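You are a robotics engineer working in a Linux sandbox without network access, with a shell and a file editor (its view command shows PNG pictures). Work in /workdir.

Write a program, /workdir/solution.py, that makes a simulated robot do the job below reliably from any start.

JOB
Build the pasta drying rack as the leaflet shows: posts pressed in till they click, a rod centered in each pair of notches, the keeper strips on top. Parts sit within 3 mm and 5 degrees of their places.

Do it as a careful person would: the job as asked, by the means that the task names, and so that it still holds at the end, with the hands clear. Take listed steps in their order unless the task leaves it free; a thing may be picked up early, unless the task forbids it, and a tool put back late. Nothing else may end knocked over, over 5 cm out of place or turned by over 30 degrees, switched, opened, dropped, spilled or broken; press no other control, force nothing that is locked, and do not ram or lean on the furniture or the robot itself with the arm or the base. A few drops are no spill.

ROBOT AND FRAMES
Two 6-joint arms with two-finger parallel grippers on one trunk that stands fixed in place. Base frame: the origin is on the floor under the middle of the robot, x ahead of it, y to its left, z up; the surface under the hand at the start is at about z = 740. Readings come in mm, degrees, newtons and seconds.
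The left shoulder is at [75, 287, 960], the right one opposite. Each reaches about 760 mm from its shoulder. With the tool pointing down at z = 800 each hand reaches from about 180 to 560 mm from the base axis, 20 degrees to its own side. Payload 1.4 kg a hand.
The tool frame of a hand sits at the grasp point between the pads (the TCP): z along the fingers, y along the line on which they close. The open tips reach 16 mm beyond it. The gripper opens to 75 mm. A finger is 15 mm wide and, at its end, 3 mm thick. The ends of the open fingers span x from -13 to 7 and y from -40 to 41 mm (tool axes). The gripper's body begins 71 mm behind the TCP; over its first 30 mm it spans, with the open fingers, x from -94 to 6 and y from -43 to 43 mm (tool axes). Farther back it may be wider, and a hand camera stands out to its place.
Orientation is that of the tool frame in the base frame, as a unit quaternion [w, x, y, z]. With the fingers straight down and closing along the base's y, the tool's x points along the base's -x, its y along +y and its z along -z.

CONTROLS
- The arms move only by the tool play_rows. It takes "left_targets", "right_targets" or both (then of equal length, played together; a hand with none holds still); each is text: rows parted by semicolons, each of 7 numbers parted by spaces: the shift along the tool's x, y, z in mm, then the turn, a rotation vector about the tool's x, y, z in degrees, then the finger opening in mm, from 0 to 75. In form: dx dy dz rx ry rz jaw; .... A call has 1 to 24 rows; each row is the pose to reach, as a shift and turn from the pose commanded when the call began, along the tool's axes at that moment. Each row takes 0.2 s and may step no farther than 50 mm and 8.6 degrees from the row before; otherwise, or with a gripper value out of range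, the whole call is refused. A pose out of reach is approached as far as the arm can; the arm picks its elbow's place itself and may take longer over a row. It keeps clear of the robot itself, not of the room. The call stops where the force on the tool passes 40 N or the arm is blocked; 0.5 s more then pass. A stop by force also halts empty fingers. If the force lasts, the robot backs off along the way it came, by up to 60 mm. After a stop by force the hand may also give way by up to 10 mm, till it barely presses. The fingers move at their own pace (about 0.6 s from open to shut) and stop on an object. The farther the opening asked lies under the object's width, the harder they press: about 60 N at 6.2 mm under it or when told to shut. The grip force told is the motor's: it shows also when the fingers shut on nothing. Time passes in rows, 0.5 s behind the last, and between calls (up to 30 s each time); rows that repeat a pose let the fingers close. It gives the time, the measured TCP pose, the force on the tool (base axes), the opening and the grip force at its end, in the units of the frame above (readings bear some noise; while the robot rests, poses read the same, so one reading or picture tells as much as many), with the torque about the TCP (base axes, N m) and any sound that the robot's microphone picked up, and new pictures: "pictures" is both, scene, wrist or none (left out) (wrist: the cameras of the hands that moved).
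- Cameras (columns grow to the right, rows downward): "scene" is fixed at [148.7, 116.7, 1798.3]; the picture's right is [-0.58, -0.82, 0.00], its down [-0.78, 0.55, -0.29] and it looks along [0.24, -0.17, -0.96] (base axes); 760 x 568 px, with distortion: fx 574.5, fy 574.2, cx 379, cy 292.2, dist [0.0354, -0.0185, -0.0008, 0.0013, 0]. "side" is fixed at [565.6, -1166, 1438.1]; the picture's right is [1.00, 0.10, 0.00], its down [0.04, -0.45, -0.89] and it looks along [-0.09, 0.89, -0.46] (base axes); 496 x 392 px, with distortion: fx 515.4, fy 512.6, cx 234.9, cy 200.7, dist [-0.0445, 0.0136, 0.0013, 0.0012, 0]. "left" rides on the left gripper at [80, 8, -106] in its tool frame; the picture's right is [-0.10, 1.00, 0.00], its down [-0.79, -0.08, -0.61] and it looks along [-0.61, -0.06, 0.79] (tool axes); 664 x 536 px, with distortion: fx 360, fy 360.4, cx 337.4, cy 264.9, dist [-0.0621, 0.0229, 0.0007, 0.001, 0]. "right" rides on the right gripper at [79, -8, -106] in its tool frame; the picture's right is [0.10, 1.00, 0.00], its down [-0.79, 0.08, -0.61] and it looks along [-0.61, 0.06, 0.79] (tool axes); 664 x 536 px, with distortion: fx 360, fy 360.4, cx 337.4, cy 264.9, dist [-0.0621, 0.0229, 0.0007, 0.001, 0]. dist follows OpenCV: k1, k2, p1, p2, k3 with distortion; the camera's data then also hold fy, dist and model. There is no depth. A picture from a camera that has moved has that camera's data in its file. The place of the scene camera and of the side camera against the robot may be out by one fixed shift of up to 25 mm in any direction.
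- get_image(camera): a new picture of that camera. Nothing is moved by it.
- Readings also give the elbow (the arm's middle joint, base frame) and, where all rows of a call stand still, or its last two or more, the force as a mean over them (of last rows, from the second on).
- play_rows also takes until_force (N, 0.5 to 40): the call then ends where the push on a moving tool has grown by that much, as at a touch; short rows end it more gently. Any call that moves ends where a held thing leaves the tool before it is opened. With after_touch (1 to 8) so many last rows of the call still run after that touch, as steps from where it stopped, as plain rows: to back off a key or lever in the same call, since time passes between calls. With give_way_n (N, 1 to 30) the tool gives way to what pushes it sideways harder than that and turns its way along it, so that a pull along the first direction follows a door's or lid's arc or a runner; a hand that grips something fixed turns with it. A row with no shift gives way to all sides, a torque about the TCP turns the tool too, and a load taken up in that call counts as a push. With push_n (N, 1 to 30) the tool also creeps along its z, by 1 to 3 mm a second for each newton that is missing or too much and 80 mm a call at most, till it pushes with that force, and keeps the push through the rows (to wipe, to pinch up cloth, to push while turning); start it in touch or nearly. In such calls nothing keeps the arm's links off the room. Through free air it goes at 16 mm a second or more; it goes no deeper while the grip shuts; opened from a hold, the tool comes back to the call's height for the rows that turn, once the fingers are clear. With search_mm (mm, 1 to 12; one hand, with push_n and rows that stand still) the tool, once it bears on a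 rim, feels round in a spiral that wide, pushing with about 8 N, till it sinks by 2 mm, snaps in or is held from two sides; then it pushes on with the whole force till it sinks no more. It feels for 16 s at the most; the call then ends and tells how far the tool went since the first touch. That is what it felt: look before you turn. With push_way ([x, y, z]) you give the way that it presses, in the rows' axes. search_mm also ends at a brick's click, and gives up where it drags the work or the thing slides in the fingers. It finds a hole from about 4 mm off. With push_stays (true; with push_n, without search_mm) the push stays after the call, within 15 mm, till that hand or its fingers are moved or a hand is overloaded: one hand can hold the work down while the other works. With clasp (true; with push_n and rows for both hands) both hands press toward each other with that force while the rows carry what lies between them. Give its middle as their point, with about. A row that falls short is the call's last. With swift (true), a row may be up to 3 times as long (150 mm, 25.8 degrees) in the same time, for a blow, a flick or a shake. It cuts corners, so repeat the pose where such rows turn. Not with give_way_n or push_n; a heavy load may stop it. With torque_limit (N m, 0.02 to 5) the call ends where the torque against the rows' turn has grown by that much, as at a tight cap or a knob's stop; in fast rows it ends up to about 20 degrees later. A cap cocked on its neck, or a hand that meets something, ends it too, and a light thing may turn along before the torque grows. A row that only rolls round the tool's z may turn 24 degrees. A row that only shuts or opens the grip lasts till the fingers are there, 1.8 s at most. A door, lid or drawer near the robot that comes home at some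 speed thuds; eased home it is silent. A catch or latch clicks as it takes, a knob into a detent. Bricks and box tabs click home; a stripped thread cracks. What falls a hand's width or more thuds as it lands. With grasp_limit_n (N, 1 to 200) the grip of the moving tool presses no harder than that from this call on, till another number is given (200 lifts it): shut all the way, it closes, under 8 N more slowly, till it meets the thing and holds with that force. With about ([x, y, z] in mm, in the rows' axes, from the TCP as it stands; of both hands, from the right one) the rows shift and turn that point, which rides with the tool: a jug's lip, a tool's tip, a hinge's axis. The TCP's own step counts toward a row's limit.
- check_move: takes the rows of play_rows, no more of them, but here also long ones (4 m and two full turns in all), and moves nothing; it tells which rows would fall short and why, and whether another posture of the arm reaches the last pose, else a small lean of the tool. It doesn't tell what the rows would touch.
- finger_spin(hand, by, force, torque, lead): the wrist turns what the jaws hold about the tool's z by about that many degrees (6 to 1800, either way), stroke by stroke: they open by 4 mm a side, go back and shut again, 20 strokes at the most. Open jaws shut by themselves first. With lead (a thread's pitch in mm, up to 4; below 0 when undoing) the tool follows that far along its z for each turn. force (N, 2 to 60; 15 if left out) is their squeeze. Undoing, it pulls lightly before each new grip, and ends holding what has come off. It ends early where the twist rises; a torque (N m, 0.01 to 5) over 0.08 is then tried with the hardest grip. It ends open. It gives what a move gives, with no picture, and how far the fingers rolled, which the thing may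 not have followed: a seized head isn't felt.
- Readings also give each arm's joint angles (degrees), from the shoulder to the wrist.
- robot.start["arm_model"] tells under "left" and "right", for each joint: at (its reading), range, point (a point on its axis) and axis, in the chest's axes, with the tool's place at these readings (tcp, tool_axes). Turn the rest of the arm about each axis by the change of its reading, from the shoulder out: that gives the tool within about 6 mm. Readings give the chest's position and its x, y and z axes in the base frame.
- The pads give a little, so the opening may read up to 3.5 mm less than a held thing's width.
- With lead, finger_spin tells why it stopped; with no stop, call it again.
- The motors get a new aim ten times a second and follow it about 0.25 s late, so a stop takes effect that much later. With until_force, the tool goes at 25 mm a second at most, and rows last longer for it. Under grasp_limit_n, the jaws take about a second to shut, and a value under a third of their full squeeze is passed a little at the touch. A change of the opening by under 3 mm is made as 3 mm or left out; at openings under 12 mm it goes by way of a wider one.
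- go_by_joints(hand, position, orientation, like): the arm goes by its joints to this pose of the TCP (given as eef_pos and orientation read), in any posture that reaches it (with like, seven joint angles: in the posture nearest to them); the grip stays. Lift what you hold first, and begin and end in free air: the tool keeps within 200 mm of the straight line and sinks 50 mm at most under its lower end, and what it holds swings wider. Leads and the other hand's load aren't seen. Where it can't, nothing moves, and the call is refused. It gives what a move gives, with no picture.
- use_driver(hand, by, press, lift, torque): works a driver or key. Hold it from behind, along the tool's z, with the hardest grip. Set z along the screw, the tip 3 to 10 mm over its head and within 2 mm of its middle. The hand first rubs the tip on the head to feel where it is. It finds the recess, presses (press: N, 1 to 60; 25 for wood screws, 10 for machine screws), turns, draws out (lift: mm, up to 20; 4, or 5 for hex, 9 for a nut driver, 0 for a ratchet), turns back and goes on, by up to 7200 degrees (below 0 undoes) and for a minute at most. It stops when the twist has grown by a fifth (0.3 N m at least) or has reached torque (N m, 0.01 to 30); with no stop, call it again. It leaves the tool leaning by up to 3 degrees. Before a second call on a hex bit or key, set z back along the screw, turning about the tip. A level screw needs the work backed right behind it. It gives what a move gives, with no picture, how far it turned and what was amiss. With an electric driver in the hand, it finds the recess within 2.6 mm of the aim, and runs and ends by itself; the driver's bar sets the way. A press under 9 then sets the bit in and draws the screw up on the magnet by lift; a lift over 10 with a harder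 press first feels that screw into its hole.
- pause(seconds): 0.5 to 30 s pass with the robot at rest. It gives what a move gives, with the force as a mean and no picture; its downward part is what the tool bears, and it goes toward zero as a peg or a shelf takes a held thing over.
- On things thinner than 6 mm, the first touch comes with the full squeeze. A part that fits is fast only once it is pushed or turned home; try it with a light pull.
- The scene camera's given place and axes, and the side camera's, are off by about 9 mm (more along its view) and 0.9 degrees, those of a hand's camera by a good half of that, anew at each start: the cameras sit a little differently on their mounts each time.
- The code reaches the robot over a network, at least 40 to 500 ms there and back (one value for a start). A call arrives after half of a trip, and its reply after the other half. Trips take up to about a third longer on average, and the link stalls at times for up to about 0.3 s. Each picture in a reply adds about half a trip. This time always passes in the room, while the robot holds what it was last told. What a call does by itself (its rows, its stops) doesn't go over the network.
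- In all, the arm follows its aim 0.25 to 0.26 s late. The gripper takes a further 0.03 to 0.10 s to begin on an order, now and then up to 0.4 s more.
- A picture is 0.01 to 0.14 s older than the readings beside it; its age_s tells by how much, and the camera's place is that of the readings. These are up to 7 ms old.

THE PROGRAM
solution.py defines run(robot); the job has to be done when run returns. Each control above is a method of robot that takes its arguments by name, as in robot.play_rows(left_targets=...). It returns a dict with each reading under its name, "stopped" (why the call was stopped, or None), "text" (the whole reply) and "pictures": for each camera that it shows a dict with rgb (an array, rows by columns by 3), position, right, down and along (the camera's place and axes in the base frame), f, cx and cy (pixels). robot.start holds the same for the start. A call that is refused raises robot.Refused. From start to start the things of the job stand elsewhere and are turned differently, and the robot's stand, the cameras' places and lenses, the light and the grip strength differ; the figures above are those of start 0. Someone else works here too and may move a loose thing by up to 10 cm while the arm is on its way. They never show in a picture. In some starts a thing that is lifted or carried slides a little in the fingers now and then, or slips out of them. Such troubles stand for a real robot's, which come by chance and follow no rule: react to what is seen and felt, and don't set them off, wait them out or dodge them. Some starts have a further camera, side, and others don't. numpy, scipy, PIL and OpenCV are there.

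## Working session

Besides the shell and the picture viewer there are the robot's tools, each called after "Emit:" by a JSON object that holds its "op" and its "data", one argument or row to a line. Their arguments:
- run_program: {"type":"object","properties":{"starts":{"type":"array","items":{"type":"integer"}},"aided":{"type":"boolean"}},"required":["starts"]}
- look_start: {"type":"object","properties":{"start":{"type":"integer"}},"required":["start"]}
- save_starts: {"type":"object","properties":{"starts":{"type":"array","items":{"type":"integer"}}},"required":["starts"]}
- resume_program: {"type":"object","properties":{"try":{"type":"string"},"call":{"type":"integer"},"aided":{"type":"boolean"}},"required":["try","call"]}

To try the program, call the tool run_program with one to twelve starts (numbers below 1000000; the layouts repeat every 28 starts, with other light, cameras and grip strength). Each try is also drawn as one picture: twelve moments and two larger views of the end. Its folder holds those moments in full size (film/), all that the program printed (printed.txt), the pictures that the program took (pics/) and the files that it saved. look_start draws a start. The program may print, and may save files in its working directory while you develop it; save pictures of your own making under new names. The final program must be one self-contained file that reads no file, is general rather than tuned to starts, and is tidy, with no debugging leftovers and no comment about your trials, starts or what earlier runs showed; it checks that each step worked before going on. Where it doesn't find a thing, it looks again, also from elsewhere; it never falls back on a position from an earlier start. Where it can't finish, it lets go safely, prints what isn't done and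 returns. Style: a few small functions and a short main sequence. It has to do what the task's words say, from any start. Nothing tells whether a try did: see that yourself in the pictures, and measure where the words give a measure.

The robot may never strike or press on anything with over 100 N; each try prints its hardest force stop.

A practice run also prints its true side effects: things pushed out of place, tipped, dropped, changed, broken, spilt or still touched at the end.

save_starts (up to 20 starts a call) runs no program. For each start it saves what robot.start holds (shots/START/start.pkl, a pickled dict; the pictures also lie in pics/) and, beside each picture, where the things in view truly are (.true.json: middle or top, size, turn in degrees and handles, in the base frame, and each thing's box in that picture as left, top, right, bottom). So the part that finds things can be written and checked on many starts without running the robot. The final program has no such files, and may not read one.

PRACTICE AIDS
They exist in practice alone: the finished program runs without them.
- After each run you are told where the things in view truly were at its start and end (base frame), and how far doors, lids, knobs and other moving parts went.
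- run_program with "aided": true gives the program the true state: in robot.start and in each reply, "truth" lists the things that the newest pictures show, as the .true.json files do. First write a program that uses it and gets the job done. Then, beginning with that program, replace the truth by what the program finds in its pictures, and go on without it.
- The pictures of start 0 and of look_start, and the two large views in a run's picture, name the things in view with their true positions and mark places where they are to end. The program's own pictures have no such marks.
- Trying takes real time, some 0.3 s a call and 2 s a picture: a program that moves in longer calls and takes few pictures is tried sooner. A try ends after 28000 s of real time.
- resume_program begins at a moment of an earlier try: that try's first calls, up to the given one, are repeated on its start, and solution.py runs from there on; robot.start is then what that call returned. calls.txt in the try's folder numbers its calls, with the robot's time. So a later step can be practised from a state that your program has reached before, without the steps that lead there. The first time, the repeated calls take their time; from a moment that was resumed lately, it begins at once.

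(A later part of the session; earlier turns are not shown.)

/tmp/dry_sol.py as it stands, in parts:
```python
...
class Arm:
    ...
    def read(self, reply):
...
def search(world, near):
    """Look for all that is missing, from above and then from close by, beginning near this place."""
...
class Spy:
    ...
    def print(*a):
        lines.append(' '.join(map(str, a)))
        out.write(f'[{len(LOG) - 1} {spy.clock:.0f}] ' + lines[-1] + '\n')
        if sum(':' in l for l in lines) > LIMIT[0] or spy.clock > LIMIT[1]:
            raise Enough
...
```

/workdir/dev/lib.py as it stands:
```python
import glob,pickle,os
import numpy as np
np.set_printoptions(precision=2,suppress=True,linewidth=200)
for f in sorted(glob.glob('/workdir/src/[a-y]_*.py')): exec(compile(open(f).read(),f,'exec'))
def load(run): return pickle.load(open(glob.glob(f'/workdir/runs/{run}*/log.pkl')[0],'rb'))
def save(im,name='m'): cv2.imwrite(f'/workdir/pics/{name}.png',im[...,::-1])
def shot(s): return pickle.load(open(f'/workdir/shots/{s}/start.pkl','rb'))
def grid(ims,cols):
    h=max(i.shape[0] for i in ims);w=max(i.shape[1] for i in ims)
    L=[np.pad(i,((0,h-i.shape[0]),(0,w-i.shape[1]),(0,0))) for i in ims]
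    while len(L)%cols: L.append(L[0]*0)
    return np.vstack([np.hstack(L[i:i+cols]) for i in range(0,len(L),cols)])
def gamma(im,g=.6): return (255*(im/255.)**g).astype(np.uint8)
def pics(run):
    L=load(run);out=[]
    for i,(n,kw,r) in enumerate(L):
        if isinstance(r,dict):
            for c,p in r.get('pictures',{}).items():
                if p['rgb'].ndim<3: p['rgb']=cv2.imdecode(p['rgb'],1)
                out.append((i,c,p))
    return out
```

```bash
cd /workdir; echo "watch None per run:"; grep -c 'watch .* None' runs/02[0-7]_*/dev.txt | grep -v ':0' | tr '\n' ' '; cat > dev/stall.py <<'E'
import glob,re,collections
tot=collections.Counter()
for f in sorted(glob.glob('/workdir/runs/02[0-7]_*/dev.txt')+glob.glob('/workdir/runs/01[89]_*/dev.txt')):
    L=open(f).read().split('\n');kind=None
    for i,l in enumerate(L):
        m=re.search(r'\] fill (\w+) ',l)
        if m: kind=m[1];head=l
        m=re.search(r'down (\S+) \[\s*(\S+)\s+(\S+)\s*\] (.*)',l)
        if m and kind in('rail','strip'):
            h,a,b=map(float,m.groups()[:3]);tot[kind,h]+=1
            if h>35 or b>max(h,0)+3.5: print(f.split('/')[-2],kind,head.split(']')[2][:30],l[:80])
print(tot)
E
python dev/stall.py; grep -h '  in \[' runs/027_start151/dev.txt | cut -c1-150; grep -h -A0 'aimed 0' runs/027_start15[17]/dev.txt | awk '{print $1,$2,$5,$6,$7,$8}' | head -0
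```

```text
watch None per run:
runs/020_start100/dev.txt:2 runs/020_start106/dev.txt:1 runs/020_start107/dev.txt:2 runs/020_start108/dev.txt:2 runs/020_start109/dev.txt:1 runs/021_start114/dev.txt:1 runs/021_start118/dev.txt:1 runs/021_start119/dev.txt:1 runs/021_start121/dev.txt:1 runs/021_start122/dev.txt:1 runs/022_start42/dev.txt:1 runs/023_start44/dev.txt:2 runs/024_start125/dev.txt:1 runs/024_start126/dev.txt:2 runs/024_start128/dev.txt:1 runs/024_start134/dev.txt:2 runs/024_start135/dev.txt:1 runs/025_start137/dev.txt:1 runs/025_start138/dev.txt:1 runs/025_start141/dev.txt:1 runs/025_start142/dev.txt:1 runs/025_start147/dev.txt:1 runs/027_start150/dev.txt:2 018_start45 rail  left 4.5 [-8.28  0.    9.2  [307 696]   down 33 [ 1.46 42.5 ] [ 7.1 -3.5  5.7]
018_start45 rail  left 4.5 [-8.28  0.    9.2  [308 698]   down 60 [ 1.22 58.5 ] [-6.5  2.7 -4.7]
018_start45 rail  left 4.5 [-8.28  0.    9.2  [315 708]   down 33 [ 0.43 45.82] [ 7.  -2.6  7.6]
018_start45 rail  left 4.5 [-8.28  0.    9.2  [316 710]   down 60 [ 0.66 57.72] [-5.   3.4 -4.9]
018_start45 rail  left 4.5 [-8.28  0.    9.2  [323 720]   down 33 [ 1.6  42.46] [ 5.2 -3.   3.8]
018_start45 rail  left 4.5 [-8.28  0.    9.2  [324 722]   down 60 [ 1.71 58.15] [-6.   3.6 -5.4]
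018_start45 rail  left 4.5 [-8.28  0.    9.2  [331 732]   down 33 [ 1.14 43.07] [ 3.5 -1.9  3.7]
018_start45 rail  left 4.5 [-8.28  0.    9.2  [332 734]   down 60 [ 1.89 57.31] [-6.4  3.5 -4.6]
018_start45 rail  left 4.5 [-8.28  0.    9.2  [339 744]   down 33 [ 0.71 42.65] [ 1.2 -0.4  1.8]
018_start45 rail  left 4.5 [-8.28  0.    9.2  [340 746]   down 60 [ 0.63 57.87] [-6.   3.3 -4.8]
018_start45 rail  left 4.5 [-8.28  0.    9.2  [349 760]   down 33 [ 0.69 42.7 ] [ 6.6 -2.4  5.9]
018_start45 rail  left 4.5 [-8.28  0.    9.2  [350 762]   down 60 [ 0.89 56.21] [-7.6  2.9 -6. ]
018_start45 rail  left 4.5 [-8.28  0.    9.2  [357 772]   down 33 [ 1.14 43.3 ] [ 5.4 -3.   4.6]
018_start45 rail  left 4.5 [-8.28  0.    9.2  [358 774]   down 60 [ 1.23 58.02] [-5.9  3.  -4.3]
018_start45 rail  left 4.5 [-8.28  0.    9.2  [365 784]   down 33 [ 1.45 41.97] [ 5.5 -2.5  4.6]
018_start45 rail  left 4.5 [-8.28  0.    9.2  [366 786]   down 60 [ 1.22 56.9 ] [-6.   2.9 -4.1]
018_start45 rail  left 4.5 [-8.28  0.    9.2  [373 796]   down 33 [ 0.5  42.83] [ 5.3 -1.9  3.3]
018_start45 rail  left 4.5 [-8.28  0.    9.2  [374 798]   down 60 [ 0.48 59.15] [-5.3  3.3 -4.8]
018_start45 rail  left 4.5 [-8.28  0.    9.2  [383 812]   down 33 [ 1.08 43.28] [ 2.6 -1.   2.5]
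018_start45 rail  left 4.5 [-8.28  0.    9.2  [384 814]   down 60 [ 1.19 58.86] [-6.1  2.8 -4.7]
018_start45 rail  left 4.4 [-8.28  0.    9.2  [415 876]   down 33 [ 0.7  42.77] [ 5.2 -3.6  4.7]
018_start45 rail  left 4.4 [-8.28  0.    9.2  [416 878]   down 60 [ 0.43 57.83] [-7.5  3.4 -5. ]
018_start45 rail  left 4.4 [-8.28  0.    9.2  [423 888]   down 33 [ 0.61 42.59] [ 3.4 -2.6  3.1]
018_start45 rail  left 4.4 [-8.28  0.    9.2  [424 890]   down 60 [ 0.33 57.52] [-6.4  3.1 -4.5]
018_start45 rail  left 4.4 [-8.28  0.    9.2  [431 900]   down 33 [ 0.63 43.83] [10.4 -5.3  7.5]
018_start45 rail  left 4.4 [-8.28  0.    9.2  [432 902]   down 60 [ 0.61 57.4 ] [-6.2  3.7 -5. ]
018_start45 rail  left 4.4 [-8.28  0.    9.2  [439 912]   down 33 [ 0.75 42.91] [ 6.  -3.2  4.3]
018_start45 rail  left 4.4 [-8.28  0.    9.2  [440 914]   down 60 [ 0.57 57.81] [-5.7  3.5 -4. ]
018_start45 rail  left 4.4 [-8.28  0.    9.2  [447 925]   down 33 [ 1.08 42.88] [ 6.  -2.9  5. ]
018_start45 rail  left 4.4 [-8.28  0.    9.2  [448 927]   down 60 [ 0.97 57.55] [-6.1  2.6 -4.9]
018_start45 rail  left 4.4 [-8.28  0.    9.2  [455 937]   down 33 [ 0.42 42.83] [ 2.4 -0.6  2.2]
018_start45 rail  left 4.4 [-8.28  0.    9.2  [456 939]   down 60 [ 0.41 57.56] [-6.2  2.5 -4.4]
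018_start45 rail  left 4.4 [-8.28  0.    9.2  [463 949]   down 33 [ 0.6  43.58] [ 4.3 -2.1  4. ]
018_start45 rail  left 4.4 [-8.28  0.    9.2  [464 951]   down 60 [ 0.45 58.88] [-6.9  1.7 -4.1]
018_start45 rail  left 4.4 [-8.28  0.    9.2  [471 961]   down 33 [ 0.85 42.85] [ 5.4 -4.1  4.5]
018_start45 rail  left 4.4 [-8.28  0.    9.2  [472 963]   down 60 [ 0.43 57.41] [-5.3  2.8 -5.2]
018_start45 rail  left 4.4 [-8.28  0.    9.2  [479 973]   down 33 [ 1.18 43.29] [ 6.  -2.2  5.6]
018_start45 rail  left 4.4 [-8.28  0.    9.2  [480 975]   down 60 [ 1.09 57.27] [-11.5   3.9  -8. ]
018_start45 rail  left 4.4 [-8.28  0.    9.2  [487 985]   down 33 [ 1.25 43.31] [ 5.7 -2.6  4.4]
018_start45 rail  left 4.4 [-8.28  0.    9.2  [488 987]   down 60 [ 0.59 56.82] [-5.9  1.4 -4.6]
018_start45 rail  left 4.3 [-8.28  0.    9.2  [519 1053]   down 33 [ 0.56 43.28] [0.7 0.  0.2]
018_start45 rail  left 4.3 [-8.28  0.    9.2  [520 1055]   down 60 [ 0.61 58.07] [-6.6  2.2 -4.6]
018_start45 rail  left 4.3 [-8.28  0.    9.2  [527 1065]   down 33 [ 0.59 42.93] [ 6.5 -2.5  5.4]
018_start45 rail  left 4.3 [-8.28  0.    9.2  [528 1067]   down 60 [ 0.59 58.42] [-6.3  2.9 -4.3]
018_start45 rail  left 4.3 [-8.28  0.    9.2  [537 1080]   down 33 [ 0.4  42.64] [ 4.  -1.4  3.6]
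018_start45 rail  left 4.3 [-8.28  0.    9.2  [538 1082]   down 60 [ 0.56 57.5 ] [-7.1  3.5 -5.4]
018_start45 rail  left 4.3 [-8.28  0.    9.2  [545 1092]   down 33 [ 1.12 42.62] [ 6.4 -2.3  4.6]
018_start45 rail  left 4.3 [-8.28  0.    9.2  [546 1094]   down 60 [ 1.01 57.84] [-7.2  2.1 -4.9]
018_start45 rail  left 4.3 [-8.28  0.    9.2  [553 1104]   down 33 [ 0.52 42.43] [ 5.4 -2.2  5.3]
018_start45 rail  left 4.3 [-8.28  0.    9.2  [554 1106]   down 60 [ 0.74 56.43] [-6.1  2.6 -4.4]
018_start45 rail  left 4.3 [-8.28  0.    9.2  [561 1116]   down 33 [ 0.46 42.54] [ 5.3 -3.   4.6]
018_start45 rail  left 4.3 [-8.28  0.    9.2  [562 1119]   down 60 [ 0.67 58.02] [-6.1  3.7 -4.8]
018_start45 rail  left 4.3 [-8.28  0.    9.2  [569 1129]   down 33 [ 1.31 42.45] [ 5.1 -1.5  5. ]
018_start45 rail  left 4.3 [-8.28  0.    9.2  [570 1131]   down 60 [ 1.38 57.64] [-6.2  3.5 -4.7]
018_start45 rail  left 4.3 [-8.28  0.    9.2  [579 1144]   down 33 [ 0.91 43.17] [ 5.9 -2.6  4.5]
018_start45 rail  left 4.3 [-8.28  0.    9.2  [580 1146]   down 60 [ 1.15 59.59] [-6.4  2.2 -4.5]
018_start45 rail  left 4.3 [-8.28  0.    9.2  [587 1156]   down 33 [ 1.29 42.77] [ 4.4 -1.3  3.7]
018_start45 rail  left 4.3 [-8.28  0.    9.2  [588 1158]   down 60 [ 0.81 56.82] [-5.4  3.  -5. ]
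018_start45 rail  left 4.3 [-8.28  0.    9.2  [597 1172]   down 33 [ 0.72 43.17] [ 5.6 -2.3  4.3]
018_start45 rail  left 4.3 [-8.28  0.    9.2  [598 1174]   down 60 [ 1.38 58.41] [-4.4  1.5 -3.7]
018_start45 rail  left 4.8 [-8.28  0.    9.2  [630 1240]   down 33 [ 0.46 43.61] [ 6.1 -2.3  4.9]
018_start45 rail  left 4.8 [-8.28  0.    9.2  [631 1242]   down 60 [ 0.93 57.38] [-6.5  3.  -4.4]
018_start45 rail  left 4.8 [-8.28  0.    9.2  [638 1252]   down 33 [ 0.65 43.51] [ 6.1 -3.2  6. ]
018_start45 rail  left 4.8 [-8.28  0.    9.2  [639 1254]   down 60 [ 0.21 58.49] [-6.8  2.5 -5.6]
018_start45 rail  left 4.8 [-8.28  0.    9.2  [646 1265]   down 33 [ 0.8  43.01] [ 5.  -3.   5.7]
018_start45 rail  left 4.8 [-8.28  0.    9.2  [647 1267]   down 60 [ 1.   58.05] [-6.1  2.4 -5.5]
018_start45 rail  left 4.8 [-8.28  0.    9.2  [654 1277]   down 33 [ 0.21 42.87] [ 5.5 -2.8  4.9]
018_start45 rail  left 4.8 [-8.28  0.    9.2  [655 1279]   down 60 [ 0.29 57.54] [-6.   2.8 -5.2]
018_start45 rail  left 4.8 [-8.28  0.    9.2  [662 1289]   down 33 [ 1.2  42.42] [ 5.8 -2.7  6.1]
018_start45 rail  left 4.8 [-8.28  0.    9.2  [663 1291]   down 60 [ 1.15 57.46] [-5.7  3.5 -5.8]
018_start45 rail  left 4.8 [-8.28  0.    9.2  [670 1301]   down 33 [ 0.97 43.15] [ 7.2 -3.3  5.1]
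018_start45 rail  left 4.8 [-8.28  0.    9.2  [671 1303]   down 60 [ 1.2  58.09] [-6.4  3.5 -3.4]
018_start45 rail  left 4.8 [-8.28  0.    9.2  [678 1313]   down 33 [ 0.79 43.4 ] [ 6.1 -3.5  4.7]
018_start45 rail  left 4.8 [-8.28  0.    9.2  [679 1315]   down 60 [ 0.46 59.17] [-6.   2.4 -4.5]
018_start45 rail  left 4.8 [-8.28  0.    9.2  [686 1325]   down 33 [ 0.66 43.28] [ 6.  -2.   4.1]
018_start45 rail  left 4.8 [-8.28  0.    9.2  [687 1327]   down 60 [ 0.81 57.95] [-6.7  2.5 -4.9]
018_start45 rail  left 4.8 [-8.28  0.    9.2  [694 1338]   down 33 [ 0.51 43.42] [ 6.8 -3.3  5.9]
018_start45 rail  left 4.8 [-8.28  0.    9.2  [695 1340]   down 60 [ 0.85 58.  ] [-5.7  2.6 -4.7]
018_start45 rail  left 4.8 [-8.28  0.    9.2  [702 1350]   down 33 [ 0.8 43.2] [ 4.6 -1.4  2.9]
018_start45 rail  left 4.8 [-8.28  0.    9.2  [703 1352]   down 60 [ 0.98 57.45] [-6.9  3.1 -4.4]
018_start45 rail  left 1.8 [-9.35  0.    9.5  [735 1420]   down 33 [ 0.58 43.78] [ 3.2 -2.1  5.7]
018_start45 rail  left 1.8 [-9.35  0.    9.5  [736 1422]   down 60 [ 0.54 59.02] [-3.   3.  -4.5]
018_start45 rail  left 1.8 [-9.35  0.    9.5  [743 1432]   down 33 [ 0.51 43.24] [ 2.8 -2.5  6.1]
018_start45 rail  left 1.8 [-9.35  0.    9.5  [744 1434]   down 60 [ 0.6  57.89] [-3.3  3.2 -4.9]
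018_start45 rail  left 1.8 [-9.35  0.    9.5  [751 1444]   down 33 [ 0.71 42.65] [ 3.9 -2.1  6.2]
018_start45 rail  left 1.8 [-9.35  0.    9.5  [752 1446]   down 60 [ 1.28 57.54] [-3.8  1.6 -4.1]
018_start45 rail  left 1.8 [-9.35  0.    9.5  [759 1457]   down 33 [ 0.33 43.33] [ 2.9 -2.2  6.1]
018_start45 rail  left 1.8 [-9.35  0.    9.5  [760 1459]   down 60 [ 0.3  58.13] [-3.7  3.7 -4.7]
018_start45 rail  left 1.8 [-9.35  0.    9.5  [767 1469]   down 33 [ 0.32 42.82] [ 3.7 -3.1  5.9]
018_start45 rail  left 1.8 [-9.35  0.    9.5  [768 1471]   down 60 [ 0.59 58.27] [-1.   1.4 -2. ]
018_start45 rail  left 1.8 [-9.35  0.    9.5  [777 1485]   down 33 [ 0.36 43.42] [ 3.  -2.4  7.4]
018_start45 rail  left 1.8 [-9.35  0.    9.5  [778 1487]   down 60 [ 0.43 59.03] [-4.8  4.5 -5.9]
018_start45 rail  left 1.8 [-9.35  0.    9.5  [785 1497]   down 33 [ 0.62 43.27] [ 2.5 -2.9  6.7]
018_start45 rail  left 1.8 [-9.35  0.    9.5  [786 1499]   down 60 [ 0.83 57.98] [-4.1  2.3 -4.3]
018_start45 rail  left 1.8 [-9.35  0.    9.5  [795 1513]   down 33 [ 0.79 43.82] [ 2.7 -2.5  5.1]
018_start45 rail  left 1.8 [-9.35  0.    9.5  [796 1515]   down 60 [ 1.03 58.58] [-4.1  1.  -4.9]
018_start45 rail  left 1.8 [-9.35  0.    9.5  [803 1525]   down 33 [ 0.4  43.43] [ 3.1 -3.2  4.9]
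018_start45 rail  left 1.8 [-9.35  0.    9.5  [804 1527]   down 60 [ 0.56 59.37] [-3.6  2.6 -4.4]
018_start45 rail  left 1.8 [-9.35  0.    9.5  [811 1537]   down 33 [ 0.47 43.76] [ 2.4 -1.3  5.1]
018_start45 rail  left 1.8 [-9.35  0.    9.5  [812 1539]   down 60 [ 0.65 59.05] [-3.9  2.1 -4.3]
018_start45 rail  left 1.8 [-9.35  0.    9.5  [843 1609]   down 33 [ 0.99 43.97] [ 3.7 -3.7  6.3]
018_start45 rail  left 1.8 [-9.35  0.    9.5  [844 1611]   down 60 [ 1.37 59.5 ] [-3.2  3.  -5.2]
018_start45 rail  left 1.8 [-9.35  0.    9.5  [851 1621]   down 33 [ 1.52 42.96] [ 4.5 -3.1  6.7]
018_start45 rail  left 1.8 [-9.35  0.    9.5  [852 1623]   down 60 [ 1.39 58.14] [-3.   3.5 -4.9]
018_start45 rail  left 1.8 [-9.35  0.    9.5  [859 1634]   down 33 [ 0.76 43.59] [ 4.5 -3.   6.8]
018_start45 rail  left 1.8 [-9.35  0.    9.5  [860 1636]   down 60 [ 0.42 58.04] [-4.   3.1 -4. ]
018_start45 rail  left 1.8 [-9.35  0.    9.5  [867 1646]   down 33 [ 0.6  44.13] [ 3.1 -2.9  5.1]
018_start45 rail  left 1.8 [-9.35  0.    9.5  [868 1648]   down 60 [ 0.47 57.94] [-3.8  3.  -4.4]
018_start45 rail  left 1.8 [-9.35  0.    9.5  [875 1658]   down 33 [ 0.66 44.16] [ 3.8 -1.6  5.3]
018_start45 rail  left 1.8 [-9.35  0.    9.5  [876 1660]   down 60 [ 1.26 59.28] [-2.9  1.9 -4.1]
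018_start45 rail  left 1.8 [-9.35  0.    9.5  [883 1671]   down 33 [ 0.95 42.2 ] [ 4.3 -1.8  6.7]
018_start45 rail  left 1.8 [-9.35  0.    9.5  [884 1673]   down 60 [ 1.16 57.94] [-3.4  3.3 -4.4]
018_start45 rail  left 1.8 [-9.35  0.    9.5  [891 1683]   down 33 [ 0.97 43.42] [ 3.5 -2.4  6. ]
018_start45 rail  left 1.8 [-9.35  0.    9.5  [892 1685]   down 60 [ 0.87 58.94] [-1.8  1.7 -1.6]
018_start45 rail  left 1.8 [-9.35  0.    9.5  [899 1695]   down 33 [ 0.56 43.45] [ 3.2 -1.4  6.7]
018_start45 rail  left 1.8 [-9.35  0.    9.5  [900 1697]   down 60 [ 0.33 57.03] [-2.3  2.2 -4.7]
018_start45 rail  left 1.8 [-9.35  0.    9.5  [909 1711]   down 33 [ 1.31 43.11] [ 3.4 -1.9  6.1]
018_start45 rail  left 1.8 [-9.35  0.    9.5  [910 1713]   down 60 [ 0.72 57.95] [-3.9  2.4 -4.7]
018_start45 rail  left 1.8 [-9.35  0.    9.5  [917 1723]   down 33 [ 0.86 43.51] [ 3.2 -1.2  7. ]
018_start45 rail  left 1.8 [-9.35  0.    9.5  [918 1725]   down 60 [ 1.27 57.58] [-3.9  2.  -4.9]
018_start45 rail  left 0.4 [-10.21  -0.19  10.1 [928 1742]   down 33 [ 0.31 43.19] [ 3.  -2.2  5.7]
018_start45 rail  left 0.4 [-10.21  -0.19  10.1 [929 1744]   down 60 [ 0.32 58.77] [-3.9  3.  -4.4]
018_start45 rail  left 0.4 [-10.21  -0.19  10.1 [936 1755]   down 33 [ 0.39 43.63] [ 2.2 -2.7  5.4]
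018_start45 rail  left 0.4 [-10.21  -0.19  10.1 [937 1757]   down 60 [ 0.74 59.73] [-3.2  2.8 -3.8]
018_start45 rail  left 0.4 [-10.21  -0.19  10.1 [944 1767]   down 33 [ 0.86 43.24] [ 3.6 -2.6  6.3]
018_start45 rail  left 0.4 [-10.21  -0.19  10.1 [945 1769]   down 60 [ 0.59 58.33] [-3.6  2.2 -4.1]
018_start45 rail  left 0.4 [-10.21  -0.19  10.1 [952 1779]   down 33 [ 0.76 43.03] [ 3.5 -1.7  6.4]
018_start45 rail  left 0.4 [-10.21  -0.19  10.1 [953 1781]   down 60 [ 1.09 58.01] [-2.8  2.3 -3.5]
018_start45 rail  left 0.4 [-10.21  -0.19  10.1 [960 1791]   down 33 [ 0.65 42.94] [ 4.4 -2.1  6. ]
018_start45 rail  left 0.4 [-10.21  -0.19  10.1 [961 1793]   down 60 [ 0.25 57.69] [-2.7  2.3 -4.8]
018_start45 rail  left 0.4 [-10.21  -0.19  10.1 [968 1804]   down 33 [ 0.51 43.35] [ 2.7 -1.1  6. ]
018_start45 rail  left 0.4 [-10.21  -0.19  10.1 [969 1806]   down 60 [ 0.73 59.24] [-2.2  3.1 -5. ]
018_start45 rail  left 0.4 [-10.21  -0.19  10.1 [976 1816]   down 33 [ 0.74 43.67] [ 2.8 -2.1  6.1]
018_start45 rail  left 0.4 [-10.21  -0.19  10.1 [977 1818]   down 60 [ 1.46 57.03] [-3.7  2.8 -4.3]
018_start45 rail  left 0.4 [-10.21  -0.19  10.1 [984 1828]   down 33 [ 0.3  44.02] [1.4 0.2 6.9]
018_start45 rail  left 0.4 [-10.21  -0.19  10.1 [985 1830]   down 60 [ 0.59 57.99] [-1.1  0.2 -2.2]
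018_start45 rail  left 0.4 [-10.21  -0.19  10.1 [992 1840]   down 33 [ 0.54 43.45] [ 2.1 -0.9  8.4]
018_start45 rail  left 0.4 [-10.21  -0.19  10.1 [993 1842]   down 60 [ 0.35 58.3 ] [-3.3  2.4 -3.1]
018_start45 rail  left 0.4 [-10.21  -0.19  10.1 [1000 1852]   down 33 [ 0.32 43.14] [ 3.1 -0.3  8. ]
018_start45 rail  left 0.4 [-10.21  -0.19  10.1 [1001 1854]   down 60 [ 0.41 58.05] [-3.6  1.9 -4.4]
018_start45 rail  left 1.9 [-8.28  0.    9.2  [1031 1918]   down 33 [ 0.62 43.29] [ 3.5 -3.1  6.4]
018_start45 rail  left 1.9 [-8.28  0.    9.2  [1032 1920]   down 60 [ 0.44 57.95] [-3.8  3.3 -4.6]
018_start45 rail  left 1.9 [-8.28  0.    9.2  [1039 1930]   down 33 [ 0.84 42.47] [ 3.1 -2.6  5.3]
018_start45 rail  left 1.9 [-8.28  0.    9.2  [1040 1932]   down 60 [ 0.62 58.58] [-4.6  3.2 -5.3]
018_start45 rail  left 1.9 [-8.28  0.    9.2  [1047 1942]   down 33 [ 0.93 43.6 ] [ 3.  -2.5  5.4]
018_start45 rail  left 1.9 [-8.28  0.    9.2  [1048 1944]   down 60 [ 1.39 58.55] [-3.9  4.1 -4.4]
018_start45 rail  left 1.9 [-8.28  0.    9.2  [1055 1954]   down 33 [ 0.53 42.9 ] [ 3.7 -1.   6.9]
< truncated lines 149-166 >
..._start100 strip  right 2.3 [11.91  0.   14.2  [709 1194]   down -1.5 [0.87 4.21] [3.1 4.5 1.3]
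020_start102 strip  right 4.8 [-63.77   0.    13. [743 1264]   down 38 [ 3.06 41.5 ] [-5.4 -2.  -3.9]
020_start102 strip  right 1.7 [10.15  0.   14.5  [785 1326]   down 11 [ 1.69 15.64] [3.5 2.5 2.7]
020_start103 rail  left 4.3 [56.77  0.    8.77 [366 727]   down 33 [ 1.24 36.87] [ 5.1 -2.2  1.5]
020_start107 strip  right 5.0 [63.77  0.   13.77 [696 1165]   down 11 [ 0.7  17.14] [5.5 4.5 2.9]
020_start107 strip  right 5.0 [63.77  0.   13.77 [697 1166]   down 38 [ 1.21 36.75] [-5.9 -4.6 -4.2]
020_start107 strip  right 2.8 [-11.91   0.    14. [734 1222]   down 11 [ 1.32 14.67] [3.1 4.5 2.2]
020_start108 strip  right 2.3 [-11.91   0.    14. [745 1468]   down 38 [ 0.76 36.85] [-3.9 -5.4 -4.6]
020_start111 strip  right 1.6 [-10.15   0.    14. [705 1448]   down 11 [ 0.91 15.82] [2.7 2.  3.6]
021_start113 rail  right 1.8 [9.35 0.   9.5  [384 690]   down 33 [ 1.26 37.62] [3.8 4.  3.2]
021_start113 rail  right 1.8 [9.35 0.   9.5  [385 692]   down -1.5 [1.45 6.98] [2.2 1.6 1. ]
021_start113 rail  right 1.8 [9.35 0.   9.5  [386 694]   down 60 [ 1.96 61.99] [-3.6 -4.  -4.3]
021_start113 rail  right 1.8 [9.35 0.   9.5  [394 703]   down -1.5 [0.97 5.3 ] [4.1 3.7 2.2]
021_start113 rail  right 1.8 [9.35 0.   9.5  [398 707]   down 60 [ 2.   59.51] [-2.6 -1.7 -2.8]
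021_start114 strip  right 5.3 [-63.77   0.    13. [696 1072]   down 11 [ 0.76 14.74] [7.2 3.6 2.1]
021_start114 strip  right 5.3 [-63.77   0.    13. [697 1074]   down -1.5 [0.56 4.03] [6.2 3.9 2.4]
021_start116 strip  right 3.6 [-63.77   0.    13. [704 1206]   down 11 [ 1.75 16.07] [5.  1.2 2.7]
021_start119 rail  right 2.0 [8.28 0.   9.2  [413 708]   down 33 [ 0.65 36.56] [3.9 4.6 0.6]
021_start119 rail  right 2.0 [8.28 0.   9.2  [414 711]   down -1.5 [0.72 5.51] [3.7 5.1 1.9]
021_start119 rail  right 2.0 [8.28 0.   9.2  [415 713]   down 60 [ 1.17 59.75] [-1.5 -2.7 -1.8]
022_start39 rail  right 4.6 [-55.72   0.     9. [479 1047]   down -1.5 [1.14 4.57] [5.8 4.3 2.6]
022_start39 rail  right 4.6 [-55.72   0.     9. [483 1052]   down 60 [ 1.27 62.72] [-6.3 -4.1 -5.7]
022_start42 rail  right 3.0 [-55.72   0.     9. [526 1110]   down 33 [ 1.46 38.27] [3.6 3.9 1.5]
023_start44 rail  left 6.5 [-40.28   0.     9.2 [379 786]   down -1.5 [1.53 5.35] [ 5.5 -0.8  2.8]
023_start44 rail  left 6.5 [-40.28   0.     9.2 [383 791]   down 60 [ 1.35 59.65] [-5.   0.  -4.3]
023_start44 rail  left 6.5 [-40.28   0.     9.2 [392 802]   down 33 [ 1.43 38.13] [ 5.  -0.6  0.9]
024_start123 rail  left 2.6 [-8.28  0.    9.2  [520 1087]   down 60 [24.9  62.44] [-0.6  0.1 -3.8]
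024_start123 rail  left 2.6 [-8.28  0.    9.2  [526 1097]   down 60 [25.01 61.86] [-1.1  0.6 -1.5]
024_start123 rail  left 2.6 [-8.28  0.    9.2  [533 1111]   down 60 [18.11 60.06] [-3.5  0.8 -3.8]
024_start123 rail  left 2.6 [-8.28  0.    9.2  [539 1120]   down 60 [ 9.68 59.42] [-3.2  1.6 -3. ]
024_start123 rail  left 2.6 [-8.28  0.    9.2  [548 1133]   down 33 [ 1.39 36.91] [ 2.3 -1.5  1.6]
024_start125 strip  left 6.4 [-39.85   0.    14.5 [775 1398]   down -1.5 [0.5  9.25] [ 4.4 -1.4  4.9]
024_start125 strip  left 6.4 [-39.85   0.    14.5 [776 1400]   down 38 [ 1.17 37.49] [-4.9  1.2 -3.6]
024_start125 strip  left 6.4 [-39.85   0.    14.5 [784 1409]   down -1.5 [ 1.47 12.58] [ 4.1 -1.4  5. ]
024_start125 strip  left 6.4 [-39.85   0.    14.5 [785 1410]   down 38 [ 1.06 39.48] [-5.7 -0.4 -4.8]
024_start125 strip  left 6.4 [-39.85   0.    14.5 [794 1423]   down -1.5 [ 1.2  11.06] [4.1 0.  6.1]
024_start125 strip  left 6.4 [-39.85   0.    14.5 [795 1425]   down 38 [ 0.91 39.14] [-5.8  1.  -4.5]
024_start125 strip  left 6.4 [-39.85   0.    14.5 [802 1432]   down 11 [ 0.36 14.83] [8.9 0.4 4. ]
024_start125 strip  left 6.4 [-39.85   0.    14.5 [803 1434]   down -1.5 [ 0.64 10.55] [5.2 0.4 7.5]
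024_start125 strip  left 6.4 [-39.85   0.    14.5 [804 1435]   down 38 [ 0.82 39.27] [-4.5  1.6 -3.7]
024_start125 strip  left 6.4 [-39.85   0.    14.5 [812 1444]   down -1.5 [1.13 9.78] [ 4.3 -0.2  4.8]
024_start125 strip  left 6.4 [-39.85   0.    14.5 [813 1446]   down 38 [ 1.75 38.45] [-4.8  0.3 -3. ]
024_start125 strip  left 6.4 [-39.85   0.    14.5 [821 1455]   down 11 [ 0.42 15.72] [ 4.2 -0.2  2.1]
024_start125 strip  left 6.4 [-39.85   0.    14.5 [822 1457]   down -1.5 [ 0.43 12.87] [ 4.7 -0.2  6.1]
024_start125 strip  left 6.4 [-39.85   0.    14.5 [823 1459]   down 38 [ 0.63 40.48] [-4.9  1.  -3.9]
024_start125 strip  left 6.4 [-39.85   0.    14.5 [831 1468]   down -1.5 [ 1.85 10.93] [4.8 0.  6.2]
024_start125 strip  left 6.4 [-39.85   0.    14.5 [832 1469]   down 38 [ 1.17 37.8 ] [-5.   0.1 -2.9]
024_start125 strip  left 6.4 [-39.85   0.    14.5 [839 1476]   down 11 [ 0.69 15.29] [ 4.2 -0.7  1.8]
024_start125 strip  left 6.4 [-39.85   0.    14.5 [840 1478]   down -1.5 [ 1.47 11.11] [ 4.5 -0.8  6.1]
024_start125 strip  left 6.4 [-39.85   0.    14.5 [841 1480]   down 38 [ 2.82 39.25] [-5.   0.6 -4.5]
024_start125 strip  left 6.4 [-39.85   0.    14.5 [850 1498]   down -1.5 [ 0.95 11.41] [ 5.3 -0.3  6.2]
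024_start125 strip  left 6.4 [-39.85   0.    14.5 [851 1499]   down 38 [ 0.87 39.42] [-5.2  0.7 -4.4]
024_start125 strip  left 6.4 [-39.85   0.    14.5 [860 1514]   down 11 [ 0.78 20.29] [5.3 0.7 6.4]
024_start125 strip  left 6.4 [-39.85   0.    14.5 [861 1516]   down 38 [ 1.33 38.72] [-3.3  1.  -2.7]
024_start125 strip  left 2.6 [-38.82  -0.    12.7 [871 1532]   down -1.5 [0.81 9.99] [ 5.4 -0.7  5.8]
024_start125 strip  left 2.6 [-38.82  -0.    12.7 [872 1534]   down 38 [ 0.45 38.47] [-5.   0.8 -3.8]
024_start125 strip  left 2.6 [-38.82  -0.    12.7 [882 1551]   down -1.5 [ 0.61 10.21] [5.4 0.5 5.8]
024_start125 strip  left 2.6 [-38.82  -0.    12.7 [883 1553]   down 38 [ 1.09 36.96] [-4.3  1.2 -4.1]
024_start125 strip  left 2.6 [-38.82  -0.    12.7 [892 1570]   down -1.5 [ 1.23 11.11] [ 4.2 -0.3  5.9]
024_start125 strip  left 2.6 [-38.82  -0.    12.7 [893 1572]   down 38 [ 0.91 37.25] [-3.1  1.1 -1.8]
024_start125 strip  left 2.6 [-38.82  -0.    12.7 [907 1594]   down -1.5 [ 0.7  11.11] [3.2 0.  4.6]
024_start125 strip  left 2.6 [-38.82  -0.    12.7 [908 1596]   down 38 [ 2.13 39.34] [-5.1  1.3 -3.9]
024_start125 strip  left 2.6 [-38.82  -0.    12.7 [916 1610]   down -1.5 [ 0.84 11.85] [4.5 0.9 5.3]
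024_start125 strip  left 2.6 [-38.82  -0.    12.7 [917 1612]   down 38 [ 1.02 37.49] [-3.  -0.8 -3.7]
024_start125 strip  left 2.6 [-38.82  -0.    12.7 [926 1628]   down -1.5 [ 1.12 11.06] [ 5.4 -0.1  6.7]
024_start125 strip  left 2.6 [-38.82  -0.    12.7 [927 1630]   down 38 [ 0.78 38.59] [-5.1  0.5 -3.4]
024_start125 strip  left 2.6 [-38.82  -0.    12.7 [935 1644]   down -1.5 [ 1.16 11.79] [4.5 0.4 5.3]
024_start125 strip  left 2.6 [-38.82  -0.    12.7 [936 1646]   down 38 [ 2.1  38.86] [-5.5  0.1 -3.2]
024_start125 strip  left 2.6 [-38.82  -0.    12.7 [943 1658]   down 11 [ 0.52 21.06] [4.1 0.  4.8]
024_start125 strip  left 2.6 [-38.82  -0.    12.7 [944 1659]   down 38 [ 0.58 39.74] [-4.8 -0.2 -3.7]
024_start125 strip  left 2.6 [-38.82  -0.    12.7 [955 1677]   down -1.5 [ 1.66 11.93] [ 5.1 -0.1  6.8]
024_start125 strip  left 2.6 [-38.82  -0.    12.7 [956 1679]   down 38 [ 2.   39.54] [-4.9  0.  -3.4]
024_start125 strip  left 2.6 [-38.82  -0.    12.7 [964 1692]   down -1.5 [1.71 9.67] [3.6 1.1 6.8]
024_start125 strip  left 2.6 [-38.82  -0.    12.7 [965 1694]   down 38 [ 1.2  38.61] [-4.5 -0.6 -3.8]
024_start125 strip  left 2.0 [-38.36   0.15  11.9 [977 1712]   down -1.5 [1.71 9.87] [4.2 1.3 7.4]
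024_start125 strip  left 2.0 [-38.36   0.15  11.9 [978 1714]   down 38 [ 2.21 36.68] [-4.3  0.2 -3.5]
024_start125 strip  left 2.0 [-38.36   0.15  11.9 [986 1727]   down -1.5 [1.08 9.53] [2.5 1.1 6.2]
024_start125 strip  left 2.0 [-38.36   0.15  11.9 [987 1729]   down 38 [ 2.32 36.66] [-4.4 -1.3 -4.2]
024_start125 strip  left 2.0 [-38.36   0.15  11.9 [998 1747]   down -1.5 [ 1.13 11.11] [3.4 1.4 8.7]
024_start125 strip  left 2.0 [-38.36   0.15  11.9 [999 1749]   down 38 [ 1.92 39.15] [-4.7  0.2 -4.2]
024_start125 strip  left 2.0 [-38.36   0.15  11.9 [1009 1765]   down -1.5 [ 0.98 11.39] [6.  1.7 8.9]
024_start125 strip  left 2.0 [-38.36   0.15  11.9 [1010 1767]   down 38 [ 0.58 38.94] [-4.   0.5 -2.8]
024_start125 strip  left 2.0 [-38.36   0.15  11.9 [1017 1778]   down 11 [ 0.39 15.15] [5.2 1.6 3. ]
024_start125 strip  left 2.0 [-38.36   0.15  11.9 [1018 1780]   down -1.5 [ 0.79 10.73] [2.6 1.3 7.4]
024_start125 strip  left 2.0 [-38.36   0.15  11.9 [1019 1782]   down 38 [ 1.3  37.78] [-4.5  0.6 -3.4]
024_start125 strip  left 2.0 [-38.36   0.15  11.9 [1030 1799]   down -1.5 [1.55 9.8 ] [ 5.4 -0.1  7.3]
024_start125 strip  left 2.0 [-38.36   0.15  11.9 [1031 1801]   down 38 [ 1.54 37.9 ] [-5.7 -0.9 -4.1]
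024_start125 strip  left 2.0 [-38.36   0.15  11.9 [1039 1813]   down -1.5 [ 0.97 10.6 ] [ 3.   2.2 10.2]
024_start125 strip  left 2.0 [-38.36   0.15  11.9 [1040 1815]   down 38 [ 0.47 39.31] [-4.9 -0.4 -2.9]
024_start125 strip  left 2.0 [-38.36   0.15  11.9 [1052 1833]   down -1.5 [ 3.24 11.17] [2.3 1.3 9.9]
024_start125 strip  left 2.0 [-38.36   0.15  11.9 [1053 1835]   down 38 [ 3.27 37.07] [-6.1 -0.3 -3.5]
024_start125 strip  left 2.0 [-38.36   0.15  11.9 [1062 1849]   down -1.5 [ 1.13 10.62] [ 4.8  1.9 10.5]
024_start125 strip  left 2.0 [-38.36   0.15  11.9 [1063 1851]   down 38 [ 2.06 37.63] [-4.8 -0.6 -3.3]
024_start125 strip  left 2.0 [-38.36   0.15  11.9 [1071 1864]   down -1.5 [ 0.94 10.89] [2.9 1.6 9.3]
024_start125 strip  left 2.0 [-38.36   0.15  11.9 [1072 1866]   down 38 [ 1.22 38.21] [-2.1  0.6 -2.4]
024_start126 rail  right 6.6 [-89.79   0.     8. [337 648]   down 60 [16.29 57.77] [-7.  -3.4 -6.5]
024_start126 rail  right 6.6 [-89.79   0.     8. [346 659]   down 33 [ 1.13 39.26] [7.  3.6 1.9]
024_start126 rail  right 6.6 [-89.79   0.     8. [347 660]   down 60 [ 2.1  51.62] [-6.9 -3.9 -6.4]
024_start126 rail  right 2.9 [-55.72   0.     9. [390 728]   down 33 [ 0.84 36.64] [3.9 4.1 0.8]
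024_start127 rail  right 3.5 [8.28 0.   9.2  [349 630]   down 33 [ 0.28 37.25] [5.7 3.  1.6]
024_start127 strip  right 2.1 [-8.46  0.   14.66 [715 1204]   down 11 [ 0.72 15.47] [4.1 3.8 3.2]
024_start128 rail  right 4.0 [-54.65   0.     9. [395 730]   down 60 [14.85 61.95] [-5.  -4.9 -5.1]
024_start128 rail  right 4.0 [-54.65   0.     9. [408 746]   down 33 [ 1.96 41.38] [4.6 4.8 2.5]
024_start128 rail  right 4.0 [-54.65   0.     9. [409 748]   down 60 [ 1.85 53.48] [-5.3 -6.  -5.8]
024_start128 rail  right 4.0 [-54.65   0.     9. [423 768]   down 33 [ 1.34 38.28] [1.  1.3 1.2]
024_start128 rail  right 4.0 [-54.65   0.     9. [424 771]   down -1.5 [0.75 5.23] [3.  4.4 0.9]
024_start128 rail  right 4.0 [-54.65   0.     9. [428 775]   down 60 [ 0.97 64.63] [-5.  -5.6 -4. ]
024_start128 rail  right 4.0 [-54.65   0.     9. [435 784]   down 33 [ 1.01 38.41] [3.9 4.5 1.4]
024_start128 rail  right 4.0 [-54.65   0.     9. [436 786]   down -1.5 [0.89 5.85] [4.3 4.2 1.9]
024_start128 rail  right 4.0 [-54.65   0.     9. [437 788]   down 60 [ 2.52 63.19] [-4.4 -4.5 -4.6]
024_start133 rail  left 4.1 [56.77  0.    8.77 [340 616]   down 33 [ 1.44 37.78] [ 4.9 -1.2  1.9]
024_start134 strip  right 2.0 [-11.91   0.    14. [755 1459]   down 11 [ 1.03 16.11] [3.3 4.1 2.3]
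024_start135 rail  right 2.7 [8.28 0.   9.2  [393 738]   down -1.5 [1.27 4.2 ] [2.8 2.7 0.6]
024_start135 rail  right 2.7 [8.28 0.   9.2  [397 742]   down 60 [ 0.84 61.84] [-4.5 -5.3 -4.7]
025_start136 rail  right 4.3 [-54.65   0.     9. [382 652]   down 60 [11.35 56.72] [-4.1 -4.7 -5.2]
025_start136 rail  right 4.3 [-54.65   0.     9. [388 657]   down 60 [12.04 60.37] [-4.  -4.8 -4.6]
025_start136 rail  right 4.3 [-54.65   0.     9. [395 668]   down 60 [ 7.91 60.94] [-4.5 -6.1 -4.6]
025_start136 strip  right 3.0 [-36.91   0.    14. [752 1195]   down 11 [ 0.23 15.59] [4.9 3.8 3.4]
025_start138 strip  right 3.7 [-63.77   0.    13. [698 1117]   down 11 [ 1.35 14.93] [6.2 2.  2.6]
025_start142 strip  right 5.0 [-63.77   0.    13. [773 1175]   down 11 [ 0.82 16.03] [8.6 4.3 4.3]
025_start142 strip  right 5.0 [-63.77   0.    13. [774 1177]   down -1.5 [0.85 3.64] [4.3 3.1 1.3]
025_start143 strip  right 6.4 [63.77  0.   13.77 [675 1271]   down 11 [ 0.64 15.13] [6.  2.  3.7]
025_start145 rail  left 3.5 [-8.28  0.    9.2  [337 686]   down 33 [ 0.67 36.88] [ 4.5 -1.   1.4]
025_start147 rail  right 2.0 [8.28 0.   9.2  [373 664]   down 33 [ 0.86 37.04] [3.4 3.7 1.2]
027_start150 rail  right 3.6 [-55.72   0.     9. [371 652]   down -1.5 [ 0.7  13.28] [2.6 2.  4.5]
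027_start150 rail  right 3.6 [-55.72   0.     9. [372 654]   down 60 [ 2.79 31.7 ] [ -5.2  -6.1 -12.9]
027_start150 rail  right 3.6 [-55.72   0.     9. [378 661]   down 60 [13.8  45.01] [ -4.7  -6.1 -15.2]
027_start150 rail  right 3.6 [-55.72   0.     9. [386 677]   down 60 [ 8.49 48.16] [ -5.3  -6.1 -15. ]
027_start151 rail  right 3.7 [-56.77   0.     8. [345 628]   down 33 [ 0.97 36.75] [6.3 3.8 3.1]
027_start157 strip  right 4.6 [-36.91   0.    14. [625 1004]   down 11 [ 0.85 15.1 ] [4.9 1.8 3.2]
Counter({('rail', 33.0): 216, ('strip', 11.0): 136, ('rail', -1.5): 134, ('strip', -1.5): 132, ('rail', 60.0): 102, ('strip', 38.0): 34})
[52 113]   in [0.65 1.73] [ 0.53 -0.42  1.73] [510.95  94.19 740.25] [-0.03 -0.02 88.25]
[80 155]   in [0.55 1.35] [ 0.19 -0.53  1.35] [511.13  95.13 740.26] [-0.03 -0.03 88.22]
[249 465]   in [0.63 1.56] [ 0.44 -0.51  1.56] [348.58 115.33 740.29] [ 0.01 -0.08 88.16]
[279 513]   in [0.5  1.31] [ 0.1  -0.44  1.31] [348.56 115.03 740.32] [-0.03 -0.08 88.19]
[349 630]   in [0.15 3.12] [ 0.13 -0.06  1.61] [348.33 115.21 740.37] [-0.04 -0.05 88.17]
[379 681]   in [1.14 0.32] [-0.41 -0.99  0.03] [348.46 115.01 740.39] [-0.04 -0.05 88.19]
[414 740]   in [0.44 1.81] [ 0.24 -0.29  1.38] [348.37 115.09 740.4 ] [-0.03 -0.05 88.19]
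[426 753]   in [0.28 0.17] [-0.15 -0.22  0.08] [348.28 115.13 740.41] [-0.03 -0.05 88.18]
[455 795]   in [1.91 1.12] [ 0.38 -1.82  0.64] [348.18 115.16 740.41] [-0.03 -0.05 88.2 ]
[467 807]   in [0.49 0.01] [ 0.28 -0.38 -0.04] [348.19 115.14 740.41] [-0.03 -0.05 88.19]
[496 850]   in [2.3  0.93] [-0.03 -2.3   0.53] [348.08 115.21 740.42] [-0.03 -0.05 88.19]
[508 862]   in [0.46 0.07] [-0.04  0.4  -0.  ] [348.01 115.21 740.42] [-0.04 -0.05 88.18]
[537 904]   in [0.97 0.  ] [ 0.49  0.84 -0.13] [348.27 115.13 740.42] [-0.04 -0.05 88.17]
[567 946]   in [0.74 0.08] [-0.09  0.7  -0.02] [348.23 115.13 740.42] [-0.04 -0.05 88.14]
[596 986]   in [0.49 0.56] [ 0.12 -0.39  0.55] [348.33 114.91 740.42] [-0.04 -0.05 88.08]
[625 1026]   in [1.03 0.27] [0.18 0.99 0.2 ] [348.38 114.86 740.42] [-0.04 -0.04 88.12]
[654 1066]   in [0.9 0.3] [0.34 0.83 0.2 ] [348.38 114.86 740.42] [-0.04 -0.04 88.11]
[683 1107]   in [1.44 0.22] [0.51 1.34 0.07] [348.17 114.8  740.41] [-0.05 -0.04 88.13]
[716 1156]   in [0.72 2.61] [ 0.3  -0.6   1.36] [348.04 114.76 740.39] [-0.04 -0.04 88.14]
[746 1205]   in [0.73 0.51] [0.55 0.21 0.49] [348.16 114.72 740.4 ] [-0.04 -0.04 88.16]
```

```bash
cd /workdir/dev; export PYTHONPATH=$PYTHONPATH:/workdir/dev OMP_NUM_THREADS=1 OPENBLAS_NUM_THREADS=1; cat show.py; timeout 500 python show.py 027_start150 365 366 374 375 388 389
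```

```text
"""show.py run i j k ... : overlays of the fits for the pictures of these calls"""
from lib import *
import replay,sys
want=[int(a) for a in sys.argv[2:]];ims={}
def hook(m,v,i,t):
    for k in want:
        if np.array_equal(v.picture['rgb'][::50,::50],P[k]):
            im=replay.overlay(m,v);im=cv2.resize(im,(664,536),interpolation=cv2.INTER_AREA);cv2.putText(im,str(k),(5,25),0,.8,(255,255,0),2);ims[k]=im
P={i:p['rgb'][::50,::50] for i,c,p in pics(sys.argv[1]) if i in want}
replay.go(sys.argv[1],max(want)+4,hook)
for i,c,p in pics(sys.argv[1]):
    if i in want and i not in ims: ims[i]=cv2.resize(gamma(p['rgb'],.75),(664,536))
im=grid([ims[k] for k in want],3 if len(want)>4 else 2);save(im)
```

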